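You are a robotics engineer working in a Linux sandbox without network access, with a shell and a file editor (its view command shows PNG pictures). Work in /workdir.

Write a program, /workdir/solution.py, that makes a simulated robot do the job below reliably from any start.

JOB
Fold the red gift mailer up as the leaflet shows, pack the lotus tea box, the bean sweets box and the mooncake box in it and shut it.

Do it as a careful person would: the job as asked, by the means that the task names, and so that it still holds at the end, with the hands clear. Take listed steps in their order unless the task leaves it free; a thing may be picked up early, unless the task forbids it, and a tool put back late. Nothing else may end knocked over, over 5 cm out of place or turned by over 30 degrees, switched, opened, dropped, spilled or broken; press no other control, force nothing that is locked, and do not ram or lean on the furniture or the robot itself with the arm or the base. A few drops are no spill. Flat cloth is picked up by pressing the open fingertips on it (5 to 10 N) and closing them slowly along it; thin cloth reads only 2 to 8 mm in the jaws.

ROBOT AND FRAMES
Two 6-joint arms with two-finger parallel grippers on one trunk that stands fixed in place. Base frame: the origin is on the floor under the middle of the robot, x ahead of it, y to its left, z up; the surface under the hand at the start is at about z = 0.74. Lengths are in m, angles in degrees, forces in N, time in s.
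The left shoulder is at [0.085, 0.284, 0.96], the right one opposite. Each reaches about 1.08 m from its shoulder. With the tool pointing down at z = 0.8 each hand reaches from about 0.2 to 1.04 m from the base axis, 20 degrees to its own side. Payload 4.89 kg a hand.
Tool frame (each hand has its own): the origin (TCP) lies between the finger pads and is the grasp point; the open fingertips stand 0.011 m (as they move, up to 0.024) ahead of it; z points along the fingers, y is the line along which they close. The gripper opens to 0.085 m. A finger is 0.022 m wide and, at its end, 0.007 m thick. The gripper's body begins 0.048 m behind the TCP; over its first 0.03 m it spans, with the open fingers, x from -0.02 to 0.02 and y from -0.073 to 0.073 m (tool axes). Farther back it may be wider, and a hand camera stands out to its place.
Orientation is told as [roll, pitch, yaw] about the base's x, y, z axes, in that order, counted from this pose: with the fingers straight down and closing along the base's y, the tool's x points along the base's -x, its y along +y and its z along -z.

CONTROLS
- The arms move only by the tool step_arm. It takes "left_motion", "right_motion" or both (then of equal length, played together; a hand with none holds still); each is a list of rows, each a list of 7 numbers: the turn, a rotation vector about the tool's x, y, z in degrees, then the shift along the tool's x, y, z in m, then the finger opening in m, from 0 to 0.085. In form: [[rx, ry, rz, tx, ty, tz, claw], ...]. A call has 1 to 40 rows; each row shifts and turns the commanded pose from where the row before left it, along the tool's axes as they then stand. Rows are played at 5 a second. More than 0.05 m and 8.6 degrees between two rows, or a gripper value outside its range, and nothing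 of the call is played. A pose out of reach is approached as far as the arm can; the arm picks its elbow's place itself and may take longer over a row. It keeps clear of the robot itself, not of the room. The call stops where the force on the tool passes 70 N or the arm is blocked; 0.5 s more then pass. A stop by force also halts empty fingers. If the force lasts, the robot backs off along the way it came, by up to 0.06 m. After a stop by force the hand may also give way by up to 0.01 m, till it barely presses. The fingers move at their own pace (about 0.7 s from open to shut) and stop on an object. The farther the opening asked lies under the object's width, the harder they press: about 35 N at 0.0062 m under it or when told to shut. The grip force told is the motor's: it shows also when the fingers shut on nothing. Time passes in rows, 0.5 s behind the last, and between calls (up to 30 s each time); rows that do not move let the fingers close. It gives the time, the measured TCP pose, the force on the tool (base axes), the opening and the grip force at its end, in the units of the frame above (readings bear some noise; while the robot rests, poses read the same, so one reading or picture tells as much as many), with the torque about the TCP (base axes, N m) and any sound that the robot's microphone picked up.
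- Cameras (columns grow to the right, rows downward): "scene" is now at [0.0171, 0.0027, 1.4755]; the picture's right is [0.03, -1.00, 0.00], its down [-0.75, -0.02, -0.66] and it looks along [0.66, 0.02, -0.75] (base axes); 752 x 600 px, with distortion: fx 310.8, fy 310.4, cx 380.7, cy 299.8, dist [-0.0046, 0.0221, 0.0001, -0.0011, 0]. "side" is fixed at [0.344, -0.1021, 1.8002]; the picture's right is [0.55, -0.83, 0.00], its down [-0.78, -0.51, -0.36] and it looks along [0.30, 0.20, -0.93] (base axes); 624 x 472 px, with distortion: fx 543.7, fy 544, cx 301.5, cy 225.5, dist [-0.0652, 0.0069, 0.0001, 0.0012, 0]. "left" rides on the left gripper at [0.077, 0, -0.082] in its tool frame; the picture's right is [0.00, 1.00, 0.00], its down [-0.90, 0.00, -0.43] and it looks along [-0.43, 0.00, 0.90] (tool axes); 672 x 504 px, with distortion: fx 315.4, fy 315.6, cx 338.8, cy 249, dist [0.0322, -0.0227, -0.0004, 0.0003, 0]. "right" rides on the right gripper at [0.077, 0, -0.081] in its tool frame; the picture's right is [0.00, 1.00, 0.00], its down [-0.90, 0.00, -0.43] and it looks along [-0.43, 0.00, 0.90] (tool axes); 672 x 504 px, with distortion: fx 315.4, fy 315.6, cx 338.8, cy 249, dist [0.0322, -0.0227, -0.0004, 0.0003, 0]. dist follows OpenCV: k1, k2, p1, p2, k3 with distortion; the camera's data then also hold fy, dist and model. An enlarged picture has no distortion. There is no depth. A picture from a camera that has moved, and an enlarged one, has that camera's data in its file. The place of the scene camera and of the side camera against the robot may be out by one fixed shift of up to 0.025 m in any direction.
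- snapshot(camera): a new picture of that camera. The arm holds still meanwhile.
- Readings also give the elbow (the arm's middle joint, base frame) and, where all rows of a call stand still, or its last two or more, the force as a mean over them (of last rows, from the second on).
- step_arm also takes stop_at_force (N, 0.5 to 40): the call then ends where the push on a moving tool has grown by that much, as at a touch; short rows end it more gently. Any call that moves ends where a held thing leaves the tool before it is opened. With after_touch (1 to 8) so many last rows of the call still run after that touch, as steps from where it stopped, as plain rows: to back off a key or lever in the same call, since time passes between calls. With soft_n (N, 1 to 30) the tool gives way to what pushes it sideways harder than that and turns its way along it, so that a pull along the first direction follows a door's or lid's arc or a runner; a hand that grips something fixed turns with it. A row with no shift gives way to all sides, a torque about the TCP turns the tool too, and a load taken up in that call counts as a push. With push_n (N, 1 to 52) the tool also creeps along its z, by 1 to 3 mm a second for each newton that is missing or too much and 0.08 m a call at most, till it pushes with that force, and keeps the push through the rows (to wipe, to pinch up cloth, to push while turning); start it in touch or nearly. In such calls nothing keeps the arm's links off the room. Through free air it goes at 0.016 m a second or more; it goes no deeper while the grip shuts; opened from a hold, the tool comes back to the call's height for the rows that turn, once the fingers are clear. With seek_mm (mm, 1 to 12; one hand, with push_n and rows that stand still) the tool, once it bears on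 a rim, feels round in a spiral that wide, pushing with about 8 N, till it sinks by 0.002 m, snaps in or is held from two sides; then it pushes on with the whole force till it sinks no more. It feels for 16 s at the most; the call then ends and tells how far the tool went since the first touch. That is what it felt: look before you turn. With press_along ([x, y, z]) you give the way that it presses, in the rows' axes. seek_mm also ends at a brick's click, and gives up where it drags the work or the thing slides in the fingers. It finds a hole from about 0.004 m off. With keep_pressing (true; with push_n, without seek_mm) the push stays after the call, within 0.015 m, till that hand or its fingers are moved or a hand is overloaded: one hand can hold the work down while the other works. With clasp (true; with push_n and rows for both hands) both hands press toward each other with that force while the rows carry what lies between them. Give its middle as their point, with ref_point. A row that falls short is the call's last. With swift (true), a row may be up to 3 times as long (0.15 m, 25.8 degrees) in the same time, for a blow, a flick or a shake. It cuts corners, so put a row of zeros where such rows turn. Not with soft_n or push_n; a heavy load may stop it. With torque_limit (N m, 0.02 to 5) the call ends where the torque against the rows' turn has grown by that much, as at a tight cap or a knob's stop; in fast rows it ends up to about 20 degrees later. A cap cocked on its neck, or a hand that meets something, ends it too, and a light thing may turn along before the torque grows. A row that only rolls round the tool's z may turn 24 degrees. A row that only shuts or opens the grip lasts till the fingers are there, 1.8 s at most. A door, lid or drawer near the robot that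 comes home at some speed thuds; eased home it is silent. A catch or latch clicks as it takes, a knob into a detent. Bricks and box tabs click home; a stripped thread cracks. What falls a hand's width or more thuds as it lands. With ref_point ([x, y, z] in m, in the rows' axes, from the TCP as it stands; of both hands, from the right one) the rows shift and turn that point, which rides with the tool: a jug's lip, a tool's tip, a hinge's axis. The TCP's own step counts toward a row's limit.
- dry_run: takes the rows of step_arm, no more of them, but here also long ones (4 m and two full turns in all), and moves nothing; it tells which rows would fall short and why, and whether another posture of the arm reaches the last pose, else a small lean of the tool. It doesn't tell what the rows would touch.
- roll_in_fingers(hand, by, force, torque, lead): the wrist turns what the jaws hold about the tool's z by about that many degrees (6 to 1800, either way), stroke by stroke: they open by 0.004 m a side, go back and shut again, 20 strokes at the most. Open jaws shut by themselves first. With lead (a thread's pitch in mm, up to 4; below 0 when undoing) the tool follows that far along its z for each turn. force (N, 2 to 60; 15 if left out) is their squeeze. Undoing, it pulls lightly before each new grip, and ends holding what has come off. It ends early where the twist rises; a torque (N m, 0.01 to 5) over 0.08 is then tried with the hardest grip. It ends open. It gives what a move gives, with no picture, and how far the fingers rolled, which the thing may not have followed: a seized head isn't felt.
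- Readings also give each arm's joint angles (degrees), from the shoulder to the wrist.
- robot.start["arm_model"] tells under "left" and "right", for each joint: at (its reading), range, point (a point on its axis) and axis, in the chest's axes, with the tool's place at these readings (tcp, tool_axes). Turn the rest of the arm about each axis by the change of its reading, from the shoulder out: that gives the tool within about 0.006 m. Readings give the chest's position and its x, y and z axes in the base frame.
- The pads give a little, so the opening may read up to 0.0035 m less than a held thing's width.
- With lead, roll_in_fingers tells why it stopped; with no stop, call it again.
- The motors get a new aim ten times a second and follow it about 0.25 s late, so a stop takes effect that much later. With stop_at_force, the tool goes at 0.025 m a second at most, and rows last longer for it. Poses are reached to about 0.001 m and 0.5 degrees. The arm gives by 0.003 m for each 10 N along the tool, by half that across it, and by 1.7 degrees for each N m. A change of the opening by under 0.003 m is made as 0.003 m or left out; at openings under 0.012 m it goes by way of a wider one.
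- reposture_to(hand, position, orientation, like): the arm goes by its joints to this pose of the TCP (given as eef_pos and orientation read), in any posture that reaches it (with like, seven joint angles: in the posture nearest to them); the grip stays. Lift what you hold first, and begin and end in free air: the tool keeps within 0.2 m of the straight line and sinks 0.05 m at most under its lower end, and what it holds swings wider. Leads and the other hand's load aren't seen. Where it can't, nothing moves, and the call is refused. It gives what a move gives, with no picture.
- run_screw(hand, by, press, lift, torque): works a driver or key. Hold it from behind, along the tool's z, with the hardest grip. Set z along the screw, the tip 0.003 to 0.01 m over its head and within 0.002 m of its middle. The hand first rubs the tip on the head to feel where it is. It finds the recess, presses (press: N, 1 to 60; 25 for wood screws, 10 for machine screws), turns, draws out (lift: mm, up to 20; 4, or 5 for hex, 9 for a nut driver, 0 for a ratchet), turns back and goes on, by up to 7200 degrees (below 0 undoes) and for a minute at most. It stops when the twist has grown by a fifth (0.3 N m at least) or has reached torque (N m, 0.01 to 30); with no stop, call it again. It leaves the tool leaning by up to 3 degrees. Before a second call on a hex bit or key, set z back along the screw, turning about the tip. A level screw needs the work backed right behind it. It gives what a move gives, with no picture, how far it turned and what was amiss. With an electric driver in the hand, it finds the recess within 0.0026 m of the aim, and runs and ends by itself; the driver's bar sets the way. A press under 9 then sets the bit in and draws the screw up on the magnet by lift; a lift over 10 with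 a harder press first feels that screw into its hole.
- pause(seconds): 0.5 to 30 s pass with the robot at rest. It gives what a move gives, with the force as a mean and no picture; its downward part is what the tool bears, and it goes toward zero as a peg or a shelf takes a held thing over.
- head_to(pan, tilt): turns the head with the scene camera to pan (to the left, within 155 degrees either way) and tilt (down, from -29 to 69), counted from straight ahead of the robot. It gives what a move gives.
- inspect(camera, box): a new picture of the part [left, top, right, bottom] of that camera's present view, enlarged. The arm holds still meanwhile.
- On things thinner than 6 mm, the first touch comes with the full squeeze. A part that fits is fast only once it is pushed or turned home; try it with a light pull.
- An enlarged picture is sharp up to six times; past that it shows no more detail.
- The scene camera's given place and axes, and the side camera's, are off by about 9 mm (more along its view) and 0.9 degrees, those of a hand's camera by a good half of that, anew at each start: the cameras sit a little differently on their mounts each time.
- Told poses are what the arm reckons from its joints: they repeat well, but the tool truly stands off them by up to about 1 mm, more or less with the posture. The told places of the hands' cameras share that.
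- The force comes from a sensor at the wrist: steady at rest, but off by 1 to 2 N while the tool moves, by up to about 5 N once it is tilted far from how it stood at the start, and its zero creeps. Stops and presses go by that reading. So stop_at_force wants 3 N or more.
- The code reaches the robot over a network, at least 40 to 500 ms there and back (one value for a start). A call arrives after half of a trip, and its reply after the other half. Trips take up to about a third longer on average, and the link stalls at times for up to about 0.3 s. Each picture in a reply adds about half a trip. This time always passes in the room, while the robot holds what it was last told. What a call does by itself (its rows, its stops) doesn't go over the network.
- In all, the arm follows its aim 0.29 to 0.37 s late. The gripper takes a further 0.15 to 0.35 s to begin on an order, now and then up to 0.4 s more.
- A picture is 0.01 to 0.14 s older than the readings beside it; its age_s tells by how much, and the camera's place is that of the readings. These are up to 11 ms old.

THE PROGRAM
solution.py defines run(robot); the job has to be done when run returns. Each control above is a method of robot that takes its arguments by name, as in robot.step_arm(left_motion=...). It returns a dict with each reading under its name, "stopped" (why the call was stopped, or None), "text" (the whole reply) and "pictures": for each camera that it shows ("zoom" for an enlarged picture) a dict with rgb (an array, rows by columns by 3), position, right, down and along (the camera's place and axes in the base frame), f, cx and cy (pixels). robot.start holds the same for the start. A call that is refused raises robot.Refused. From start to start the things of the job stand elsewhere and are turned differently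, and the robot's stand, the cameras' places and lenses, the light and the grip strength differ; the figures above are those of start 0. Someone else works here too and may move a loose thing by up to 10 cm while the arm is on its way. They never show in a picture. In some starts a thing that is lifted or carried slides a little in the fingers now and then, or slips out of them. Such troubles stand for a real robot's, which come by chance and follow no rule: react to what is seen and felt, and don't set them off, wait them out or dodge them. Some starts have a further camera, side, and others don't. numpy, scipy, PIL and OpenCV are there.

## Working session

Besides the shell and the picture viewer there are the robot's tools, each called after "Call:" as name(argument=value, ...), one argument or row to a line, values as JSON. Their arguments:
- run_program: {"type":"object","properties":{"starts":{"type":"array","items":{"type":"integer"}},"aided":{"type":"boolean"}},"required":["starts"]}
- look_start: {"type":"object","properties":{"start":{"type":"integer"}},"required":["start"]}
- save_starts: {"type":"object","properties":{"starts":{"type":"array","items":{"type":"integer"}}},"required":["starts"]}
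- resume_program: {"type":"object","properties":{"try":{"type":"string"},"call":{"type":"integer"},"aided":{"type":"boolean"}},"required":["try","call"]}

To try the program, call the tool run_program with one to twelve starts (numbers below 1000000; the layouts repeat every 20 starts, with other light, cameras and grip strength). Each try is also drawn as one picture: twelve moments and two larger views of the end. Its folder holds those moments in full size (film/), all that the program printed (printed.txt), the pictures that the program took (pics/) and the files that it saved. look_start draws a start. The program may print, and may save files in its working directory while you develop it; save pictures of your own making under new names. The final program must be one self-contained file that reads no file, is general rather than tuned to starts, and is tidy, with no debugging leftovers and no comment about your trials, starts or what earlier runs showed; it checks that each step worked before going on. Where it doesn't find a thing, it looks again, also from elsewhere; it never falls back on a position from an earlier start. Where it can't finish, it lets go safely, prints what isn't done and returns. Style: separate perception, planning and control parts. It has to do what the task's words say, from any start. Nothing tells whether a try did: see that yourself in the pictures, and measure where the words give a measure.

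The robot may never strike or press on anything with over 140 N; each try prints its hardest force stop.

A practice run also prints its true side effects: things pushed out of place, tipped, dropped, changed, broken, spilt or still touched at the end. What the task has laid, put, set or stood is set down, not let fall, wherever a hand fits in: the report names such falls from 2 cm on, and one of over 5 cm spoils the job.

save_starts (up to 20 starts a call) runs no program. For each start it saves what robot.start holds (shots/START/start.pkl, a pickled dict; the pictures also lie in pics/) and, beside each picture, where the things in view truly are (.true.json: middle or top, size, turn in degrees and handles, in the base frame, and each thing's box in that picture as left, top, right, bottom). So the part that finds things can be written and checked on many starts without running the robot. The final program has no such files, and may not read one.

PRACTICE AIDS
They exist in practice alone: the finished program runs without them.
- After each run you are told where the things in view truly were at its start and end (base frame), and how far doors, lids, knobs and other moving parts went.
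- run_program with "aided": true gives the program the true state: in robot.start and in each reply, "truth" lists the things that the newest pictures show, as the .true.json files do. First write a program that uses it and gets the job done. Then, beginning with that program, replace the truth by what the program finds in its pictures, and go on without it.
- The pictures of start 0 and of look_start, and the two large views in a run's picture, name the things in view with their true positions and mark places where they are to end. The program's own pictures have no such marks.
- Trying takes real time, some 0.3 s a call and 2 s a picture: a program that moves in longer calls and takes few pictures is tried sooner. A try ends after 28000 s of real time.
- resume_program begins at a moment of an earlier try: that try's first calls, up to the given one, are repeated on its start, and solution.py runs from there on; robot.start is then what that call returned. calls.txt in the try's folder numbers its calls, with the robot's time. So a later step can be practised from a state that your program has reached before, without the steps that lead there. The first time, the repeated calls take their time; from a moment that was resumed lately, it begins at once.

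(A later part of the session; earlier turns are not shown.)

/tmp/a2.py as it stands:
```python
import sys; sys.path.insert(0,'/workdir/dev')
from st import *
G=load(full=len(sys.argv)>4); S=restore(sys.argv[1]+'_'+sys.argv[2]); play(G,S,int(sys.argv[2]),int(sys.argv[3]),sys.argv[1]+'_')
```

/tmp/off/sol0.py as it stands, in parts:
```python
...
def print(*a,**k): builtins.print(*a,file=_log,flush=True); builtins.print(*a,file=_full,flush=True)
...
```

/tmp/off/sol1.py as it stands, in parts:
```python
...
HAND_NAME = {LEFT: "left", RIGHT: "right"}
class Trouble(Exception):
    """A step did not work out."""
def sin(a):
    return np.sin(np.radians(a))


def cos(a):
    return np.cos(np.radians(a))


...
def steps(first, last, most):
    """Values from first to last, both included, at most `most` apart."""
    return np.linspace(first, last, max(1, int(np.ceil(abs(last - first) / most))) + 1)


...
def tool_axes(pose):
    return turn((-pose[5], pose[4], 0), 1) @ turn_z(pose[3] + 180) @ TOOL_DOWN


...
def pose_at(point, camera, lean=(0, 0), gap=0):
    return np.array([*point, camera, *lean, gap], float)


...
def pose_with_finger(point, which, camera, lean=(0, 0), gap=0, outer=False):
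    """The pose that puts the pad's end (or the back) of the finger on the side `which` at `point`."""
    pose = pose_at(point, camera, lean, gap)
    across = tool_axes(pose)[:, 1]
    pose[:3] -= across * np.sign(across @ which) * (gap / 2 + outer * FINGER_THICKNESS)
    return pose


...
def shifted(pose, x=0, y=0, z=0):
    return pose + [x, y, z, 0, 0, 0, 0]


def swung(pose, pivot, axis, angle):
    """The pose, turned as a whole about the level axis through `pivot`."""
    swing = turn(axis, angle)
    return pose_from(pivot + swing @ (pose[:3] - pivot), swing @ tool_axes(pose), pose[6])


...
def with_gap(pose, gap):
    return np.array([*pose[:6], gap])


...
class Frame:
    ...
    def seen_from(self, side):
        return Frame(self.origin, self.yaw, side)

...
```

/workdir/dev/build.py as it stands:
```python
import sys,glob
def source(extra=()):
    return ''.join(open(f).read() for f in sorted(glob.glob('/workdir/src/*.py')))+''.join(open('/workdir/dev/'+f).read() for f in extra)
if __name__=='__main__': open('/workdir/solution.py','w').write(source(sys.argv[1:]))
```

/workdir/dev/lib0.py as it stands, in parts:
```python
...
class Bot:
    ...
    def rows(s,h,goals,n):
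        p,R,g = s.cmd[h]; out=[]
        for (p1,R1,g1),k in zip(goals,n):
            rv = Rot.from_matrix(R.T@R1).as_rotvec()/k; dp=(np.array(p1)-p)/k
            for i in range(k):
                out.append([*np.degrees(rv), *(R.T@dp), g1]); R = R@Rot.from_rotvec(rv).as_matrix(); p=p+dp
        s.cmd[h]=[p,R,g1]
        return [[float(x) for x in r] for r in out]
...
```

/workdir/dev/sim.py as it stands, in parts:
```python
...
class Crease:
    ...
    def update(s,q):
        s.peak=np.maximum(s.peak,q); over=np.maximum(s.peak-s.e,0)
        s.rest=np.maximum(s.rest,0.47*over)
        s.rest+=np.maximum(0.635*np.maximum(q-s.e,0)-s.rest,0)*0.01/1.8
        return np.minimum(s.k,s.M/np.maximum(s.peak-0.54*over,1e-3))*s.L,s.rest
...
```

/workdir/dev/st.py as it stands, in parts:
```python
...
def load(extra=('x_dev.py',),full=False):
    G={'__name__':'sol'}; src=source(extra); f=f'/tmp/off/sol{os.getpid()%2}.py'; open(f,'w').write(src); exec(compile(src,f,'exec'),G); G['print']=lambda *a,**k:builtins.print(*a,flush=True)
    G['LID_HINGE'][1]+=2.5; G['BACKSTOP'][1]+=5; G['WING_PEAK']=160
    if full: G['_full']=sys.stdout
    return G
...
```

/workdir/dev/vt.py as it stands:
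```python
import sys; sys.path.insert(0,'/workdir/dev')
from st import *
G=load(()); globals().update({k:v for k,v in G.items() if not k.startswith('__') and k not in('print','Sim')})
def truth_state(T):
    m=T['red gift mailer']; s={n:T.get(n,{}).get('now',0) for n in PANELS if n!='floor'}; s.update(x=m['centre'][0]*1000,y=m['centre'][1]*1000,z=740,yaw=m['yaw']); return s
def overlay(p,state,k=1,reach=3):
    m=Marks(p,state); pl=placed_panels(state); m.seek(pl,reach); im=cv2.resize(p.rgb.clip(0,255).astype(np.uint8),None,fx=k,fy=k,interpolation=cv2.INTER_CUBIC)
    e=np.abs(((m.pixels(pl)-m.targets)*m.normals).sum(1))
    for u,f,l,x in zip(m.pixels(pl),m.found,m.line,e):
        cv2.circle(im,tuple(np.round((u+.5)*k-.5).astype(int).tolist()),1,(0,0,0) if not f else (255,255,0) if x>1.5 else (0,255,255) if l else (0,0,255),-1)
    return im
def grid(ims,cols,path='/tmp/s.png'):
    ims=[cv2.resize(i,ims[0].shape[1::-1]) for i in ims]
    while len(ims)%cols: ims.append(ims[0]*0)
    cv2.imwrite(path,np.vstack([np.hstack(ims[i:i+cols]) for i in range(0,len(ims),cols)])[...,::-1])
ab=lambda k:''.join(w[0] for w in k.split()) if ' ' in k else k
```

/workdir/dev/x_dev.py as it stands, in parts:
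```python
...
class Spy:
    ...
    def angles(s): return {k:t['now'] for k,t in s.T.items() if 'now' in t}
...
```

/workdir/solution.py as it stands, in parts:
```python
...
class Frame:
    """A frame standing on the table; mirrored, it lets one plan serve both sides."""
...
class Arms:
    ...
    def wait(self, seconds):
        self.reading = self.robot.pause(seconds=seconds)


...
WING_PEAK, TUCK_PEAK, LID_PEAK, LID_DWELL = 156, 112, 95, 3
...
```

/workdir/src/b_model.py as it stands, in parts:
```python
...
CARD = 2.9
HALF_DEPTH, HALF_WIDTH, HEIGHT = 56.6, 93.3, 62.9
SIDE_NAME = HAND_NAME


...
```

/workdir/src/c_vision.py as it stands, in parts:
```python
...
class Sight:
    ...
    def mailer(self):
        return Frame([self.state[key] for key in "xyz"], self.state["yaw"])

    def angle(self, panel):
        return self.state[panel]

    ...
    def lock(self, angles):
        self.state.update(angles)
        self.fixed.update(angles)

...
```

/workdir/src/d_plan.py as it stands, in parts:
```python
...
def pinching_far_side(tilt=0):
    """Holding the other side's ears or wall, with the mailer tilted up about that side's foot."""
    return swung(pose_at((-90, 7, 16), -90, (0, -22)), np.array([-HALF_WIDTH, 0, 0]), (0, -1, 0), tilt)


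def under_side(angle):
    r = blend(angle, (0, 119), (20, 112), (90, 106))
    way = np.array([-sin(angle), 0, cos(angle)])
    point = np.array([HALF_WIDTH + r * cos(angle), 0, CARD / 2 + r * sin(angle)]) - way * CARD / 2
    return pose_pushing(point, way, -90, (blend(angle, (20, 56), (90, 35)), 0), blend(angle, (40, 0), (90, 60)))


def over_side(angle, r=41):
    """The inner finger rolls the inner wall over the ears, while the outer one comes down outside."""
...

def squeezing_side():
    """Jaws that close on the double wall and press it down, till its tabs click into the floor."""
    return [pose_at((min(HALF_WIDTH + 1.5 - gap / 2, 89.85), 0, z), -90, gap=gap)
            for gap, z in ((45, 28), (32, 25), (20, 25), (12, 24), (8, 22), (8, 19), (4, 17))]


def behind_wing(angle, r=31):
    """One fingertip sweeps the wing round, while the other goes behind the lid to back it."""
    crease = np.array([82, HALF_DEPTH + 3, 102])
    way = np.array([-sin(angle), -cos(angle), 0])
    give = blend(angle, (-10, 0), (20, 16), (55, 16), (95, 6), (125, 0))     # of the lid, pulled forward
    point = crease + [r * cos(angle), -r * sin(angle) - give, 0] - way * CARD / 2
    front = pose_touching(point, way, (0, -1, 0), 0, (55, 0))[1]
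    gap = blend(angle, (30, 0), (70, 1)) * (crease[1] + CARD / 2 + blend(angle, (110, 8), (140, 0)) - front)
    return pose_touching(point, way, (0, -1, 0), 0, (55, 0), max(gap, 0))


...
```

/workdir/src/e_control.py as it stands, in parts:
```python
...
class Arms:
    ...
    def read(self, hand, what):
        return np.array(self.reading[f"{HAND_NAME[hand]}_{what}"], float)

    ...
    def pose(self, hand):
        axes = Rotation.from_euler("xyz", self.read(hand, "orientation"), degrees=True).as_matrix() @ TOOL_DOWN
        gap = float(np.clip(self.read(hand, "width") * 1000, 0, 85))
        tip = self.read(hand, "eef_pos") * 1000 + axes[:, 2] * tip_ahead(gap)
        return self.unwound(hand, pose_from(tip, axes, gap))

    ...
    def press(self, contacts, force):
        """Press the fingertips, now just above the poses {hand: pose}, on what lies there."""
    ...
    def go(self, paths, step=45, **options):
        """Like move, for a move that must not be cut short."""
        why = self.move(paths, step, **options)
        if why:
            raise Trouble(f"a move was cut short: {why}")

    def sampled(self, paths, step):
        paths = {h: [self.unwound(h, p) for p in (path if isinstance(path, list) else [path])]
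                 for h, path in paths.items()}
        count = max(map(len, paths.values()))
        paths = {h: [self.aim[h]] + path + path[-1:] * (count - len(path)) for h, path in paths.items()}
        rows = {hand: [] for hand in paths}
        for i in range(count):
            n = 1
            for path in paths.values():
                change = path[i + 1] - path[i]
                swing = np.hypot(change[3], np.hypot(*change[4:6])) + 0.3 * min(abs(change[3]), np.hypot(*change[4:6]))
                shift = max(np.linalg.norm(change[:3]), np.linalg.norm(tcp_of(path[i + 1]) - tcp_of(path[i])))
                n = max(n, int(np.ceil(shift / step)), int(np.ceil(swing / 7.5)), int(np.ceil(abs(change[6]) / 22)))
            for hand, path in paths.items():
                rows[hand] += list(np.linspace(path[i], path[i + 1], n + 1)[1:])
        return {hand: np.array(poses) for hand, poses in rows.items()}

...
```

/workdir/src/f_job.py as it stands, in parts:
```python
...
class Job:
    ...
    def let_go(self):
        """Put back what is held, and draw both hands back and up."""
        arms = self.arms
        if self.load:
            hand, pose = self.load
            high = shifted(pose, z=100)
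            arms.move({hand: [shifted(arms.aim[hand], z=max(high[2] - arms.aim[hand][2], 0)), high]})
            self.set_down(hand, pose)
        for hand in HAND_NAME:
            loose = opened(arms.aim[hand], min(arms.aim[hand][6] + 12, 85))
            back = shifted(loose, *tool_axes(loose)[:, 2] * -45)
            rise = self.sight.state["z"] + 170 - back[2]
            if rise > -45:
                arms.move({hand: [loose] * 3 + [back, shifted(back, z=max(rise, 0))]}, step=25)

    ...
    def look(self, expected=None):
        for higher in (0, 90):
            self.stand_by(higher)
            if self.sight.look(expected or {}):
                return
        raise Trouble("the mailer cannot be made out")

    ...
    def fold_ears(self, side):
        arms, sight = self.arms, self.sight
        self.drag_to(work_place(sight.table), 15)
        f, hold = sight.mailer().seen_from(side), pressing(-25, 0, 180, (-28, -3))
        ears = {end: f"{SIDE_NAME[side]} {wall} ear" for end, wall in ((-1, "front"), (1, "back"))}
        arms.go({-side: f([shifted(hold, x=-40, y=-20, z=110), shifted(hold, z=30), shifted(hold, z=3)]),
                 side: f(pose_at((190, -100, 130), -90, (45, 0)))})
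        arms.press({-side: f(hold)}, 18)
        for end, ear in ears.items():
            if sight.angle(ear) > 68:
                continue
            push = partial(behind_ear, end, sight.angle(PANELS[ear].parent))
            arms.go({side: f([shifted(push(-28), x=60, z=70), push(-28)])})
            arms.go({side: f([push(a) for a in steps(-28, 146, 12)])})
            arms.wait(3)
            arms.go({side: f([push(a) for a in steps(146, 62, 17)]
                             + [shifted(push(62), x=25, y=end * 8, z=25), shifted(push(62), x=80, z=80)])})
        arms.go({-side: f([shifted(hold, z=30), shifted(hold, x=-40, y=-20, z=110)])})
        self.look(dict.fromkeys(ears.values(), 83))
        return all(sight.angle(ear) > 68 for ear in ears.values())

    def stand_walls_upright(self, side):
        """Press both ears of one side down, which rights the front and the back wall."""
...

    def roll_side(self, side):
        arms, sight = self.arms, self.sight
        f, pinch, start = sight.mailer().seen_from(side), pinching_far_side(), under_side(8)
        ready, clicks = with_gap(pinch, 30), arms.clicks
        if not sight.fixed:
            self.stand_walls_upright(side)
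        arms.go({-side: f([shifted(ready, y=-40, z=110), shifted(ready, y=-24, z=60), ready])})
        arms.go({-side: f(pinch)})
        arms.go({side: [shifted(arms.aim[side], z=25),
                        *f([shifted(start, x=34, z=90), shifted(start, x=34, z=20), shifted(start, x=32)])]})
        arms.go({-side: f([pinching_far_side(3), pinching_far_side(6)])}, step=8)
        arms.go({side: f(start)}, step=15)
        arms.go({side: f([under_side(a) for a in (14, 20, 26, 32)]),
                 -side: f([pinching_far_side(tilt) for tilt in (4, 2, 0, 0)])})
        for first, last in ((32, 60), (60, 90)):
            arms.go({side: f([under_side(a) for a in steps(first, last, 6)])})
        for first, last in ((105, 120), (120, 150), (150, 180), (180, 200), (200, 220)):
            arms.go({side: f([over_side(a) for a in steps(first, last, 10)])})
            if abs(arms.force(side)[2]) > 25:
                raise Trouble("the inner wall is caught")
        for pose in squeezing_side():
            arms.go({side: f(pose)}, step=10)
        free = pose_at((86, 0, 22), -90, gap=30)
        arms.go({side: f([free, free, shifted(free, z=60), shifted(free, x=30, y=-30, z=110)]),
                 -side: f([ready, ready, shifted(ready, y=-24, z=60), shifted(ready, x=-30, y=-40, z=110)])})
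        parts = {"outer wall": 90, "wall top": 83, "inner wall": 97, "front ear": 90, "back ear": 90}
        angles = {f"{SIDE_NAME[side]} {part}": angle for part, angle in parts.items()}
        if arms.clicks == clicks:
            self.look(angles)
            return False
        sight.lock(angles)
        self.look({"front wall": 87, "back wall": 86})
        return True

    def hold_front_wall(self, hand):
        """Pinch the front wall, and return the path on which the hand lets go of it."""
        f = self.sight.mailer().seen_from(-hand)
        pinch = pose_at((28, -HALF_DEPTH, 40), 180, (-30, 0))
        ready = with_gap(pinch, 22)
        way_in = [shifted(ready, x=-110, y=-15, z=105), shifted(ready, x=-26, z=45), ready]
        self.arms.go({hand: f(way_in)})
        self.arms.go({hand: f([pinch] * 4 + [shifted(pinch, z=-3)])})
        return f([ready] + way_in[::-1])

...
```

```bash
cd /workdir; python3 - <<'E'
p='src/d_plan.py'; s=open(p).read()
a=s.index('def squeezing_side'); b=s.index('def behind_wing')
s=s[:a]+'''def outside_wall(angle, lean, gap, r=52):
    """The outer fingertip on a side wall that has sprung back half rolled."""
    point = (HALF_WIDTH + r * cos(angle) + CARD / 2, 0, CARD / 2 + r * sin(angle))
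    return pose_with_finger(point, (1, 0, 0), -90, (lean, 0), gap)


def astride_side(lean, gap, depth=32):
    """The outer pad on the side wall's top, `depth` above its tip, with the hand leaning in.

    As the jaws close and the hand rights itself, the inner finger rises.  It thereby
    lifts the inner wall, whose tabs would otherwise wedge on the floor.
    """
    top = np.array([HALF_WIDTH + CARD / 2, 0, HEIGHT + CARD])
    return swung(pose_at(top - (max(gap, 9.5) / 2, 0, depth), -90, gap=gap), top, (0, -1, 0), lean)


ON_SIDE = pose_at((HALF_WIDTH - 3.5, 0, HEIGHT + CARD), -90)


'''+s[b:]
open(p,'w').write(s)

p='src/f_job.py'; s=open(p).read()
a=s.index('    def roll_side'); b=s.index('    def hold_front_wall')
s=s[:a]+'''    def roll_side(self, side):
        arms, sight = self.arms, self.sight
        f, pinch = sight.mailer().seen_from(side), pinching_far_side()
        outer, top, inner, *ears = (f"{HAND_NAME[side]} {part}" for part in
                                    ("outer wall", "wall top", "inner wall", "front ear", "back ear"))
        ready = with_gap(pinch, 30)
        way_in = [shifted(ready, y=-40, z=110), shifted(ready, y=-24, z=60), ready]
        if not sight.fixed:
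            self.stand_walls_upright(side)
        arms.go({-side: f(way_in)})
        arms.go({-side: f(pinch)})
        if inner in sight.fixed:
            self.raise_sprung_side(side)
        else:
            self.raise_side(side)
        sight.lock({top: 88, inner: 92, **dict.fromkeys(ears, 90)})
        self.latch_side(side)
        arms.go({side: f(shifted(ON_SIDE, x=30, y=-30, z=70)), -side: f(way_in[::-1])})
        self.look({outer: 90, "front wall": 87, "back wall": 86})
        if sight.angle(outer) < 80:
            return False
        sight.lock({outer: 90})
        return True

    def raise_side(self, side):
        """Tilt the mailer to get a finger under the side wall, lift the wall and roll it over the ears."""
        arms, f, start = self.arms, self.sight.mailer().seen_from(side), under_side(8)
        arms.go({side: [shifted(arms.aim[side], z=25), *f([shifted(start, x=34, z=z) for z in (90, 25)])]})
        arms.go({side: f(shifted(start, x=32)), -side: f([pinching_far_side(3), pinching_far_side(6)])}, step=8)
        arms.go({side: f(start)}, step=15)
        arms.go({side: f([under_side(a) for a in (14, 20, 26, 32)]),
                 -side: f([pinching_far_side(tilt) for tilt in (4, 2, 0, 0)])})
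        for first, last in ((32, 60), (60, 90)):
            arms.go({side: f([under_side(a) for a in steps(first, last, 6)])})
        for first, last in ((105, 120), (120, 150), (150, 180), (180, 200), (200, 220)):
            arms.go({side: f([over_side(a) for a in steps(first, last, 10)])})
            if abs(arms.force(side)[2]) > 25:
                raise Trouble("the inner wall is caught")

    def raise_sprung_side(self, side):
        f, start = self.sight.mailer().seen_from(side), outside_wall(35, 50, 85)
        self.arms.go({side: f([shifted(start, x=60, z=80), shifted(start, x=45, z=10), start])})
        self.arms.go({side: f([outside_wall(a, 50, 85) for a in steps(35, 90, 8)])})
        for lean, gap in ((35, 70), (20, 58), (8, 54)):
            self.arms.go({side: f(outside_wall(90, lean, gap))}, step=10)

    def latch_side(self, side):
        """Close the jaws on the double wall and press it down, till its tabs click into the floor."""
        arms, f, clicks = self.arms, self.sight.mailer().seen_from(side), self.arms.clicks
        for lean in (15, 20, 24):
            for share, gap in ((0.5, 52), (1, 29 + lean), (1, 20 + lean), (0.65, 25), (0.25, 17), (0, 8)):
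                arms.go({side: f(astride_side(share * lean, gap))}, step=8)
            closed = arms.pose(side)[6] < 12.5
            if closed:
                for gap, depth in ((15, 32), (15, 46), (6, 46), (14, 48)):
                    arms.go({side: f([astride_side(0, gap, depth)] * 2)}, step=8)
                break
        free = pose_at((HALF_WIDTH, 0, 30), -90, gap=64)
        arms.go({side: f([free, shifted(free, z=65)])}, step=25)
        for force in (15, 25) * closed:
            arms.go({side: f([shifted(ON_SIDE, z=z) for z in (29, 4)])})
            arms.press({side: f(ON_SIDE)}, force)
            arms.go({side: f(shifted(ON_SIDE, z=29))})
            if arms.clicks > clicks:
                break

'''+s[b:]
s=s.replace('SIDE_NAME','HAND_NAME')
open(p,'w').write(s)
p='src/b_model.py'; s=open(p).read(); s=s.replace('SIDE_NAME = HAND_NAME\n','').replace('SIDE_NAME','HAND_NAME'); open(p,'w').write(s)

p='src/e_control.py'; s=open(p).read()
s=s.replace('''            for hand, path in paths.items():
                rows[hand] += list(np.linspace(path[i], path[i + 1], n + 1)[1:])
''','''            lagging = any(abs(path[i + 1][6] - path[i][6]) > 25 for path in paths.values())    # the fingers do
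            for hand, path in paths.items():
                rows[hand] += list(np.linspace(path[i], path[i + 1], n + 1)[1:]) + [path[i + 1]] * (3 * lagging)
''')
open(p,'w').write(s)
E
cat > /tmp/p1.py <<'E'
import sys; sys.path.insert(0,'/workdir/dev')
from vt import *
for l,g in ((7.5,52),(15,44),(15,35),(9.75,25),(3.75,17),(0,8)):
    p=astride_side(l,g); e=tool_axes(p)[:,1]; e=e*np.sign(e[0]); print(l,g,p.round(1),(p[:3]-e*g/2).round(1))
E
python3 /tmp/p1.py; ls /tmp/off | grep L15_ | tr '\n' ' '; timeout 550 python3 /tmp/a2.py L15 6 7 f 2>&1 | cut -c1-170 | tail -28
```

```text
7.5 52 [ 73.1   0.   30.7 -90.   -7.5  -0.   52. ] [47.4  0.  27.3]
15 44 [ 81.8   0.   29.2 -90.  -15.   -0.   44. ] [60.5  0.  23.5]
15 35 [ 86.1   0.   30.4 -90.  -15.   -0.   35. ] [69.2  0.  25.8]
9.75 25 [ 87.8   0.   32.1 -90.   -9.7  -0.   25. ] [75.5  0.  30. ]
3.75 17 [ 88.4   0.   33.3 -90.   -3.8  -0.   17. ] [79.9  0.  32.8]
0 8 [ 90.    0.   33.8 -90.   -0.   -0.    8. ] [86.   0.  33.8]
L15_1.pkl L15_10.pkl L15_11.pkl L15_12.pkl L15_13.pkl L15_14.pkl L15_2.pkl L15_3.pkl L15_4.pkl L15_5.pkl L15_6.pkl L15_7.pkl L15_8.pkl L15_9.pkl #26 t42 L -90,7,15.8 F-0,-0,-0 w3 | R 88,-1,33.0 F0,-0,-0 w18 @590,2,-91 riw80
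#27 t43 L -90,7,16.0 F1,0,0 w3 | R 90,-1,33.4 F-1,-0,-1 w10 @590,1,-91 riw90 sound: click
#28 t44 L -90,7,15.8 F-0,-0,-0 w3 | R 88,-1,33.3 F0,0,-0 w15 @590,2,-91 
#29 t46 L -90,7,15.8 F0,-0,-0 w3 | R 88,0,19.2 F0,0,-0 w15 @590,2,-91 
#30 t47 L -90,7,15.8 F1,-0,-1 w3 | R 90,0,19.2 F-1,0,-0 w9 @590,1,-91 
#31 t48 L -90,7,15.8 F0,-0,-0 w3 | R 88,-1,17.1 F-0,-0,0 w14 @590,2,-91 
#32 t51 L -90,7,15.8 F-0,0,-0 w3 | R 95,-1,94.9 F0,-1,0 w64 @590,2,-91 
#32 t51 right wall ove: X F14 @590,2,-91 fw85 bw85 rfe90 rbe90 row90 rwt90 riw90 lfe90 lbe90  NEAR rdrv/lid:6 rdrv/rlw:6 rcpl/lid:5 rcpl/rlw:4 TOUCH rcpl/rlw:1.9 rdrv/lid
Traceback (most recent call last):
  File "/tmp/a2.py", line 3, in <module>
    G=load(full=len(sys.argv)>4); S=restore(sys.argv[1]+'_'+sys.argv[2]); play(G,S,int(sys.argv[2]),int(sys.argv[3]),sys.argv[1]+'_')
                                                                          ~~~~^^^^^^^^^^^^^^^^^^^^^^^^^^^^^^^^^^^^^^^^^^^^^^^^^^^^^^^
  File "/workdir/dev/st.py", line 25, in play
    J.to_do=[todo[i]]; J.work()
                       ~~~~~~^^
  File "/tmp/off/sol0.py", line 1047, in work
    if self.to_do[0][1]():
       ~~~~~~~~~~~~~~~~^^
  File "/tmp/off/sol0.py", line 1615, in g
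    try: r=f(); return r
           ~^^
  File "/tmp/off/sol0.py", line 1409, in roll_side
    self.latch_side(side)
    ~~~~~~~~~~~~~~~^^^^^^
  File "/tmp/off/sol0.py", line 1452, in latch_side
    for force in (15, 25) * closed:
                 ~~~~~~~~~^~~~~~~~
TypeError: can't multiply sequence by non-int of type 'numpy.bool'
```

```bash
cd /workdir; python3 - <<'E'
p='src/f_job.py'; s=open(p).read()
s=s.replace("        for force in (15, 25) * closed:\n","        for force in (15, 25) if closed else ():\n")
open(p,'w').write(s)
E
timeout 550 python3 /tmp/a2.py L15 6 8 f 2>&1 | cut -c1-250 | grep -n "NEAR\|TOUCH\|ove:\|Could" | head -20; sed -n 160,185p dev/sim.py | cut -c1-260
```

```text
6:#5 t8 R 92,1,61.8 F1,-1,10 w51 @591,1,-91 bw82 NEAR rdrv/lid:6 rdrv/rlw:6 rcpl/lid:5 rcpl/rlw:4
7:#6 t9 R 93,0,60.5 F0,0,10 w46 @591,1,-91 bw85 lid1 TOUCH rcpl/rlw:1.9 NEAR rdrv/lid:1 rdrv/rlw:1 rcpl/lid:2 rcpl/rlw:0
8:#7 t10 R 92,0,59.6 F0,1,10 w42 @591,1,-91 fw83 lid-1 TOUCH rcpl/rlw:0.7 NEAR rdrv/lid:1 rdrv/rlw:1 rcpl/lid:1 rcpl/rlw:0
9:#8 t11 R 93,-0,58.7 F1,3,9 w38 @590,1,-91  TOUCH rcpl/rlw:0.8 NEAR rdrv/lid:1 rdrv/rlw:1 rcpl/lid:1 rcpl/rlw:0
10:#9 t14 L -90,6,16.2 F0,0,0 w30 | R 93,-0,58.6 F0,2,9 w38 @590,1,-91 fw85 lid1 rfe80 TOUCH rcpl/rlw:1.0 NEAR rdrv/lid:1 rdrv/rlw:1 rcpl/lid:2 rcpl/rlw:0
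11:#10 t16 L -90,7,16.3 F-0,-0,-0 w3 | R 93,-0,58.6 F0,1,9 w38 @590,1,-91 lfe90 lbe90 TOUCH rcpl/rlw:0.4 NEAR rdrv/lid:1 rdrv/rlw:1 rcpl/lid:2 rcpl/rlw:0
12:#11 t21 L -90,7,16.3 F-0,-0,1 w3 | R 244,-1,34.8 F-0,-0,-0 @590,1,-91 lid3 rfe82 TOUCH rcpl/rlw:0.5 NEAR rdrv/lid:2 rdrv/rlw:1 rcpl/lid:2 rcpl/rlw:0
40:#39 t61 right wall ove: True F21 @590,2,-91 fw85 bw85 rfe90 rbe90 row90 rwt90 riw90  NEAR rdrv/lid:6 rdrv/rlw:6 rcpl/lid:5 rcpl/rlw:4 TOUCH rcpl/rlw:1.9 rdrv/lid:1 rdrv/rlw:1 rcpl/lid:2 rcpl/rlw:0 rcpl/rlw:0.7 rcpl/lid:1 rcpl/rlw:0.8 rcpl/rlw:1.0 rcp
46:#44 t72 L -210,-0,9.1 F-1,-0,-0 | R 91,7,15.5 F0,0,1 w9 @590,1,-91 tilt6 low2 NEAR lcpl/table:6
71:#69 t108 left wall over: True F18 @591,1,-91 lfe90 lbe90 low90 lwt90 liw90  NEAR lcpl/table:6 sound: click
        best=(9,'')
        for a in s.hg['left']:
            for b in s.hg['right']:
                if np.linalg.norm(s.d.geom_xpos[a]-s.d.geom_xpos[b])-s.m.geom_rbound[a]-s.m.geom_rbound[b]<0.03:
                    best=min(best,(mujoco.mj_geomDistance(s.m,s.d,a,b,0.05,None) or 9,s.m.geom(a).name+' '+s.m.geom(b).name))
        C={h:s.ch[h].capsules(s.q[h])+[(s.cmd[h][0]-s.cmd[h][1][:,2]*.16,s.cmd[h][0]-s.cmd[h][1][:,2]*.1,.04)] for h in s.cmd}
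        u=np.linspace(0,1,12)[:,None]
        for i,(a,b,r) in enumerate(C['left']):
            for j,(c,e,r2) in enumerate(C['right']):
                if i==j==5: continue
                D=np.linalg.norm((a+(b-a)*u)[:,None]-(c+(e-c)*u)[None],axis=2).min()-r-r2
                best=min(best,(D,f'arm{i} arm{j}'))
        for h in C:
            for i,(a,b,r) in enumerate(C[h][1:]):
                P=a+(b-a)*u; best=min(best,(np.hypot(np.maximum(s.edge-P[:,0],0),np.maximum(P[:,2]-.74,0)).min()-r,f'{h} arm{i+1} table'))
        for h in s.hg:
            for g in s.hg[h]:
                if s.d.geom_xpos[g][0]<0.28: best=min(best,(mujoco.mj_geomDistance(s.m,s.d,g,s.m.geom("platform").id,0.05,None) or 9,s.m.geom(g).name+' platform'))
            for i,(a,b,r) in enumerate(C[h][1:]):
                P=a+(b-a)*u; best=min(best,(np.hypot(np.maximum(P[:,0]-.16,0),np.maximum(P[:,2]-.80,0)).min()-r,f'{h} arm{i+1} platform'))
        return best
    def near(s):
        d,m=s.d,s.m
        if not hasattr(s,'pg'): s.pg=[g for g in range(m.ngeom) if g not in s.own and m.geom(g).name!='platform']; s.bg=[g for g in s.own if '_pad' not in m.geom(g).name and '_fol' not in m.geom(g).name and '_link' not in m.geom(g).name]; s.nr={}
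        D=np.linalg.norm(d.geom_xpos[s.bg][:,None]-d.geom_xpos[s.pg][None],axis=2)-m.geom_rbound[s.bg][:,None]-m.geom_rbound[s.pg][None]
        for i,j in zip(*np.nonzero(D<0.006)):
```

```bash
cd /workdir; cat > dev/mkres.py <<'E'
"""mkres.py <run dir> <call> <step> [skip-until method] -> dev/x_res.py, presets the job for resume_program"""
import sys,glob,pickle,re,numpy as np
d,call,step=sys.argv[1],int(sys.argv[2]),int(sys.argv[3]); skip=sys.argv[4] if len(sys.argv)>4 else None
fs=sorted(glob.glob(f'/workdir/runs/{d}/look_*.pkl')); f=next((f for f in fs if int(f[-7:-4])>call),fs[-1]); D=pickle.load(open(f,'rb'))
m=re.search(r'edge ([\d.]+) ([-\d.]+)',open(f'/workdir/runs/{d}/log.txt').read())
open('/workdir/dev/x_res.py','w').write(f'''
def preset(J):
    V=J.sight; V.state={ {k:round(float(v),2) for k,v in D['state'].items()} }; V.fixed={D['fixed'] or 'set()'}
    V.mounts.update({{k:np.array(v) for k,v in { {k:v.round(3).tolist() for k,v in D['mounts'].items()} }.items()}}); V.table=Frame(({m[1]},0,740),{m[2]}); print('  calib edge {m[1]} {m[2]}')
    J.overview=[0]; J.to_do=J.to_do[{step}:]; skip={skip!r}
    if skip:
        A=J.arms; f=getattr(J,skip); A.go=A.press=A.wait=lambda *a,**k:None
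        def g(*a):
            del A.go,A.press,A.wait; setattr(J,skip,f); return f(*a)
        setattr(J,skip,g)
''')
print(f,D['fixed'])
E
python3 dev/mkres.py 023_start23 153 6 latch_side
cat > dev/x6.py <<'E'
def tune(J):
    global LID_DWELL,LID_PEAK
    real=J.latch_side; n=[0]
    def latch(side):
        n[0]+=1
        if n[0]!=2: return real(side)
        f=J.sight.mailer().seen_from(side)
        for l,g in ((7,52),(15,44),(15,35),(10,25)): J.arms.go({side:f(astride_side(l,g))},step=8)
        free=pose_at((HALF_WIDTH,0,30),-90,gap=64); J.arms.go({side:f([free,shifted(free,z=65)])},step=25)
    J.latch_side=latch
    preset(J)
    w,f=J.to_do[-1]; m=[0]
    def g():
        global LID_DWELL,LID_PEAK
        m[0]+=1
        if m[0]>2: return True
        if m[0]==2: LID_DWELL,LID_PEAK=12,97
        r=f()
        if r: J.arms.wait(15); print('after 15 s',J.robot.angles()['lid'],J.robot.angles()['tuck flap'])
        return r
    J.to_do[-1]=w,g
E
python3 dev/build.py x_dev.py x_res.py x6.py; python3 -m pyflakes solution.py 2>/dev/null | head; cat dev/x_res.py | cut -c1-200
```

```text
/workdir/runs/023_start23/look_164.pkl set()

def preset(J):
    V=J.sight; V.state={'x': 609.71, 'y': 1.12, 'z': 738.74, 'yaw': -90.49, 'front wall': 75.92, 'back wall': 73.55, 'lid': 0.0, 'tuck flap': 0.0, 'left front ear': 86.27, 'left back ear': 83.73, 'lef
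    V.mounts.update({k:np.array(v) for k,v in {'left': [0.229, 0.001, -0.259, -1.5, 3.959, 5.468], 'right': [0.12, 0.57, 0.18, 6.704, -3.745, -5.142], 'scene': [0.0, 0.0, 0.0, 0.0, 0.0, 0.0]}.items()}
    J.overview=[0]; J.to_do=J.to_do[6:]; skip='latch_side'
    if skip:
        A=J.arms; f=getattr(J,skip); A.go=A.press=A.wait=lambda *a,**k:None
        def g(*a):
            del A.go,A.press,A.wait; setattr(J,skip,f); return f(*a)
        setattr(J,skip,g)
```

```bash
cd /workdir; python3 - <<'E'
import json,glob
z=[]
for s in sorted(glob.glob('shots/*')):
    for f in glob.glob(s+'/pics/*scene.true.json'):
        z.append([round(t['centre'][2]*1000,1) for t in json.load(open(f))['things'] if t['name']=='lotus tea box'])
print(z)
E
grep -h calib runs/023_*/log.txt
```

```text
[[750.0], [750.0], [750.0], [750.0], [750.0], [750.0], [750.0], [750.0], [750.0], [750.0], [750.0], [750.0], [750.0], [750.0], [750.0], [750.0], [750.0], [750.0], [750.0], [750.0], [750.0], [750.0], [750.0], [750.0]]
  calib True [ 0.4 -0.5  1. ] edge 431.0 -90.3
  calib True [ 0.3 -0.8 -1.3] edge 532.0 -90.2
  calib True [-0.8 -0.5 -0.2] edge 329.2 -90.3
  calib True [-0.7 -1.5 -0. ] edge 430.3 -90.1
  calib True [-0.7 -1.   2.5] edge 381.4 -90.2
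  calib True [0.  0.5 0.1] edge 380.7 -90.3
```

Call:
resume_program(
  try="023_start23",
  call=153,
  aided=true,
)

```text
start 23: the program ran to its end; ended at 789 s after 235 calls; force stops 0; side effects: none; picture: runs/024_start23/film.png
truly, at the start (base frame, m): red gift mailer middle [0.767, -0.094, 0.741], turned 11.0 degrees; lotus tea box middle [0.609, -0.331, 0.75], turned -130.0 degrees; red gift mailer inside top [0.766, -0.09, 0.743], turned 11.0 degrees; bean sweets box middle [0.853, 0.269, 0.749], turned 175.0 degrees; mooncake box middle [0.99, 0.284, 0.751], turned 171.0 degrees; red gift mailer left inner wall middle [0.576, -0.129, 0.741], turned to 0.0 degrees (shut 90.0, open 0.0); red gift mailer left wall top middle [0.61, -0.123, 0.741], turned to 0.0 degrees (shut 90.0, open 0.0); red gift mailer left front ear middle [0.67, -0.2, 0.741], turned to -0.0 degrees (shut 90.0, open 0.0); red gift mailer left outer wall middle [0.644, -0.117, 0.741], turned to -0.0 degrees (shut 90.0, open 0.0); red gift mailer tuck flap middle [0.72, 0.159, 0.741], turned to -0.0 degrees (shut 90.0, open 0.0); red gift mailer left back ear middle [0.638, -0.03, 0.741], turned to 0.0 degrees (shut 90.0, open 0.0); red gift mailer left lid wing middle [0.632, 0.059, 0.741], turned to 0.0 degrees (shut 90.0, open 0.0); red gift mailer front wall middle [0.783, -0.18, 0.741], turned to 0.0 degrees (shut 90.0, open 0.0); red gift mailer lid middle [0.735, 0.078, 0.741], turned to -0.0 degrees (shut 90.0, open 0.0); red gift mailer back wall middle [0.751, -0.007, 0.741], turned to -0.0 degrees (shut 90.0, open 0.0); red gift mailer right lid wing middle [0.839, 0.097, 0.741], turned to 0.0 degrees (shut 90.0, open 0.0)
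truly, at the end (base frame, m): red gift mailer middle [0.607, -0.001, 0.741], turned -91.0 degrees; lotus tea box middle [0.608, -0.051, 0.753], turned -92.0 degrees; red gift mailer inside top [0.611, -0.001, 0.743], turned -91.0 degrees; bean sweets box middle [0.61, 0.049, 0.752], turned -90.0 degrees; mooncake box middle [0.608, 0.0, 0.754], turned 179.0 degrees; red gift mailer right wall top middle [0.605, -0.091, 0.805], turned to 85.3 degrees (shut 90.0, open 0.0); red gift mailer left wall top middle [0.608, 0.09, 0.805], turned to 83.1 degrees (shut 90.0, open 0.0); red gift mailer left front ear middle [0.576, 0.09, 0.772], turned to 89.5 degrees (shut 90.0, open 0.0); red gift mailer right front ear middle [0.574, -0.09, 0.772], turned to 89.5 degrees (shut 90.0, open 0.0); red gift mailer right outer wall middle [0.605, -0.094, 0.773], turned to 89.6 degrees (shut 90.0, open 0.0); red gift mailer left outer wall middle [0.608, 0.093, 0.773], turned to 89.6 degrees (shut 90.0, open 0.0); red gift mailer right lid wing middle [0.607, -0.083, 0.779], turned to 89.1 degrees (shut 90.0, open 0.0); red gift mailer left lid wing middle [0.609, 0.081, 0.779], turned to 90.3 degrees (shut 90.0, open 0.0); red gift mailer left inner wall middle [0.608, 0.086, 0.774], turned to 96.2 degrees (shut 90.0, open 0.0); red gift mailer right inner wall middle [0.605, -0.087, 0.774], turned to 94.1 degrees (shut 90.0, open 0.0); red gift mailer right back ear middle [0.636, -0.091, 0.771], turned to 89.5 degrees (shut 90.0, open 0.0)
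truly, parts that move: red gift mailer left inner wall turns from 90 (shut) to 0 (open) degrees: 0 at the start, 0 to 109.4 on the way, 96.2 at the end; red gift mailer left wall top turns from 90 (shut) to 0 (open) degrees: 0 at the start, 0 to 99.1 on the way, 83.1 at the end; red gift mailer left front ear turns from 90 (shut) to 0 (open) degrees: -0 at the start, -5.8 to 148.8 on the way, 89.5 at the end; red gift mailer left outer wall turns from 90 (shut) to 0 (open) degrees: -0 at the start, -0 to 90.4 on the way, 89.6 at the end; red gift mailer tuck flap turns from 90 (shut) to 0 (open) degrees: -0 at the start, -0 to 117 on the way, 88.2 at the end; red gift mailer left back ear turns from 90 (shut) to 0 (open) degrees: 0 at the start, -3.3 to 145.5 on the way, 89.5 at the end; red gift mailer left lid wing turns from 90 (shut) to 0 (open) degrees: 0 at the start, 0 to 154.5 on the way, 90.3 at the end; red gift mailer front wall turns from 90 (shut) to 0 (open) degrees: 0 at the start, -3.9 to 137.7 on the way, 89.4 at the end
```

```bash
cd /workdir; cut -c1-260 runs/024_start23/log.txt; head -14 runs/024_start23/full.txt | tail -12 | cut -c1-150; awk '/^-- shut/{c++} c>=1' runs/024_start23/full.txt | cut -c1-170
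```

```text
  calib edge 532.0 -90.2
#24 t351 right wall ove: True F17 @610,1,-90 rwt85 riw94 row90 lfe86 lbe84 rbe90 rfe90 bw88 fw91 
#46 t393 left wall over: False F6 @610,1,-91 low51 lwt58 liw32 
#78 t450 left wall over: True F15 @611,0,-91 lfe90 lbe90 low90 lwt83 liw96  stopped in row 2 (left hand): the held thing left the tool; the commanded pose is now the measured one
#110 t501 lotus tea box: True F6 @611,-2,-91  l:50,1,13,-1 b:-404,195,9,1 m:-293,374,11,-8
#150 t565 bean sweets bo: True F2 @611,-1,-91  l:50,1,13,-1 b:-50,0,12,1 m:-292,374,11,-8 stopped in row 6 (left hand): the force on the tool changed by as much as was asked; the commanded pose now li
#179 t612 mooncake box: True F2 @611,-1,-91  l:50,1,13,-1 b:-49,0,12,1 m:-1,-0,14,0
#192 t650 left wing: True F7 @612,-2,-91 llw90 bw90 
#205 t688 right wing: True F9 @612,-2,-91 rlw89 
#216 t725 tuck flap: True F8 @613,-1,-91 tf46 
#234 t772 lid: True F6 @607,-1,-91 fw89 lid91 tf88 l:50,2,13,-1 b:-50,2,12,1 m:-1,1,14,0
after 15 s 91.4 88.2
left to do 0
#1 t314 L -90,7,15.3 F0,-0,-0 w3 | R 73,2,29.3 F0,0,2 w53 @609,1,-91 rwt99 riw35 row90 lfe90 lbe90 rbe90 rfe90 bw88 fw91
#2 t315 L -90,7,15.3 F1,-1,-0 w3 | R 82,1,27.1 F-1,-0,1 w44 @609,1,-91 riw49
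#3 t317 L -90,8,15.3 F0,0,0 w3 | R 86,-0,28.0 F-1,-1,0 w35 @610,1,-90 riw58
#4 t319 L -91,8,15.4 F2,-0,0 w3 | R 87,-1,30.7 F-2,-1,-0 w27 @610,0,-90 riw62
#5 t320 L -90,8,15.4 F1,-0,0 w3 | R 87,-1,32.0 F-2,0,1 w20 @610,0,-90 rwt88 riw76
#6 t322 L -91,8,15.4 F2,-1,0 w3 | R 88,-1,32.8 F-2,0,1 w15 @610,-1,-90 rwt77 riw94 lfe88 lbe88
#7 t324 L -90,8,15.4 F-2,-0,0 w3 | R 75,-1,28.3 F1,-0,1 w52 @610,1,-90 riw64 lfe90 lbe90
#8 t326 L -90,8,15.4 F-1,-0,0 w3 | R 83,-1,25.8 F0,-1,1 w49 @610,1,-90 rwt82 riw70
#9 t327 L -90,8,15.5 F-1,-1,0 w3 | R 87,-1,26.7 F1,-0,0 w39 @610,1,-90 rwt84 riw75
#10 t329 L -90,8,15.5 F0,0,-0 w3 | R 90,-1,30.5 F-0,-1,0 w26 @610,1,-90 riw82
#11 t330 L -90,8,15.5 F0,-0,0 w3 | R 90,-1,31.2 F-1,-1,0 w18 @610,1,-90 rwt75 riw96
#12 t332 L -91,8,15.5 F0,-0,-0 w3 | R 89,-1,32.1 F-0,-0,-0 w12 @610,0,-90 rwt70 riw105
-- shut the lid
#217 t732 L 2,85,44.5 F0,-0,1 | R 0,71,203.6 F1,0,0 w46 @613,-1,-91 
#218 t736 L 2,75,44.0 F0,0,1 | R 0,31,175.0 F2,-0,3 w46 @613,-1,-91 bw91 lid12 tf70
#219 t738 L 2,66,44.0 F0,2,1 | R 0,9,147.4 F2,-2,6 w47 @613,-1,-91 lid27 tf104
#220 t742 L 2,65,43.9 F0,1,1 | R 0,-6,122.2 F2,-2,3 w46 @613,-1,-91 lid33 tf115
#221 t745 L 2,66,43.9 F0,1,1 | R -0,-15,103.7 F2,-1,5 w48 @613,-1,-91 lid45
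#222 t747 L 2,66,44.0 F0,1,1 | R -1,-21,84.8 F1,-2,6 w48 @613,-1,-91 lid60 tf117
#223 t749 L 2,68,43.8 F0,-0,1 | R -0,-28,79.3 F1,1,2 w53 @610,-1,-91 lid67 tf104
#224 t751 L 2,70,43.8 F1,-0,1 | R 1,-31,77.7 F-0,2,2 w59 @608,-1,-91 lid70
#225 t753 L 2,71,43.8 F0,-0,1 | R 0,-35,77.1 F-0,-0,1 w65 @607,-1,-91 lid74 tf102
#226 t754 L 2,71,43.9 F0,-0,1 | R 0,-36,71.2 F1,-1,3 w65 @607,-1,-91 lid80 tf98
#227 t756 L 2,71,43.9 F0,-0,1 | R -0,-37,63.9 F0,-1,3 w65 @607,-1,-91 fw89 lid87 tf93
#228 t758 L 2,71,43.9 F0,-0,1 | R 0,-37,58.9 F1,-0,5 w66 @607,-1,-91 lid91 tf88
#229 t762 L 2,71,43.9 F0,-0,1 | R -0,-37,58.9 F2,-0,5 w66 @607,-1,-91 
#230 t765 L 1,85,49.5 F1,-1,0 | R 21,-36,136.5 F0,-0,0 w65 @607,-1,-91 
#231 t767 L -170,71,154.2 F1,-1,1 | R 20,-36,136.4 F-0,-0,0 w65 @607,-1,-91 
#232 t772  @607,-1,-91 
  look True 0.87 [-0.2 -0.4] -0.0 lid96 tf90
#234 t772 lid: True F6 @607,-1,-91 fw89 lid91 tf88 l:50,2,13,-1 b:-50,2,12,1 m:-1,1,14,0
#235 t789  @607,-1,-91 
after 15 s 91.4 88.2
left to do 0
```

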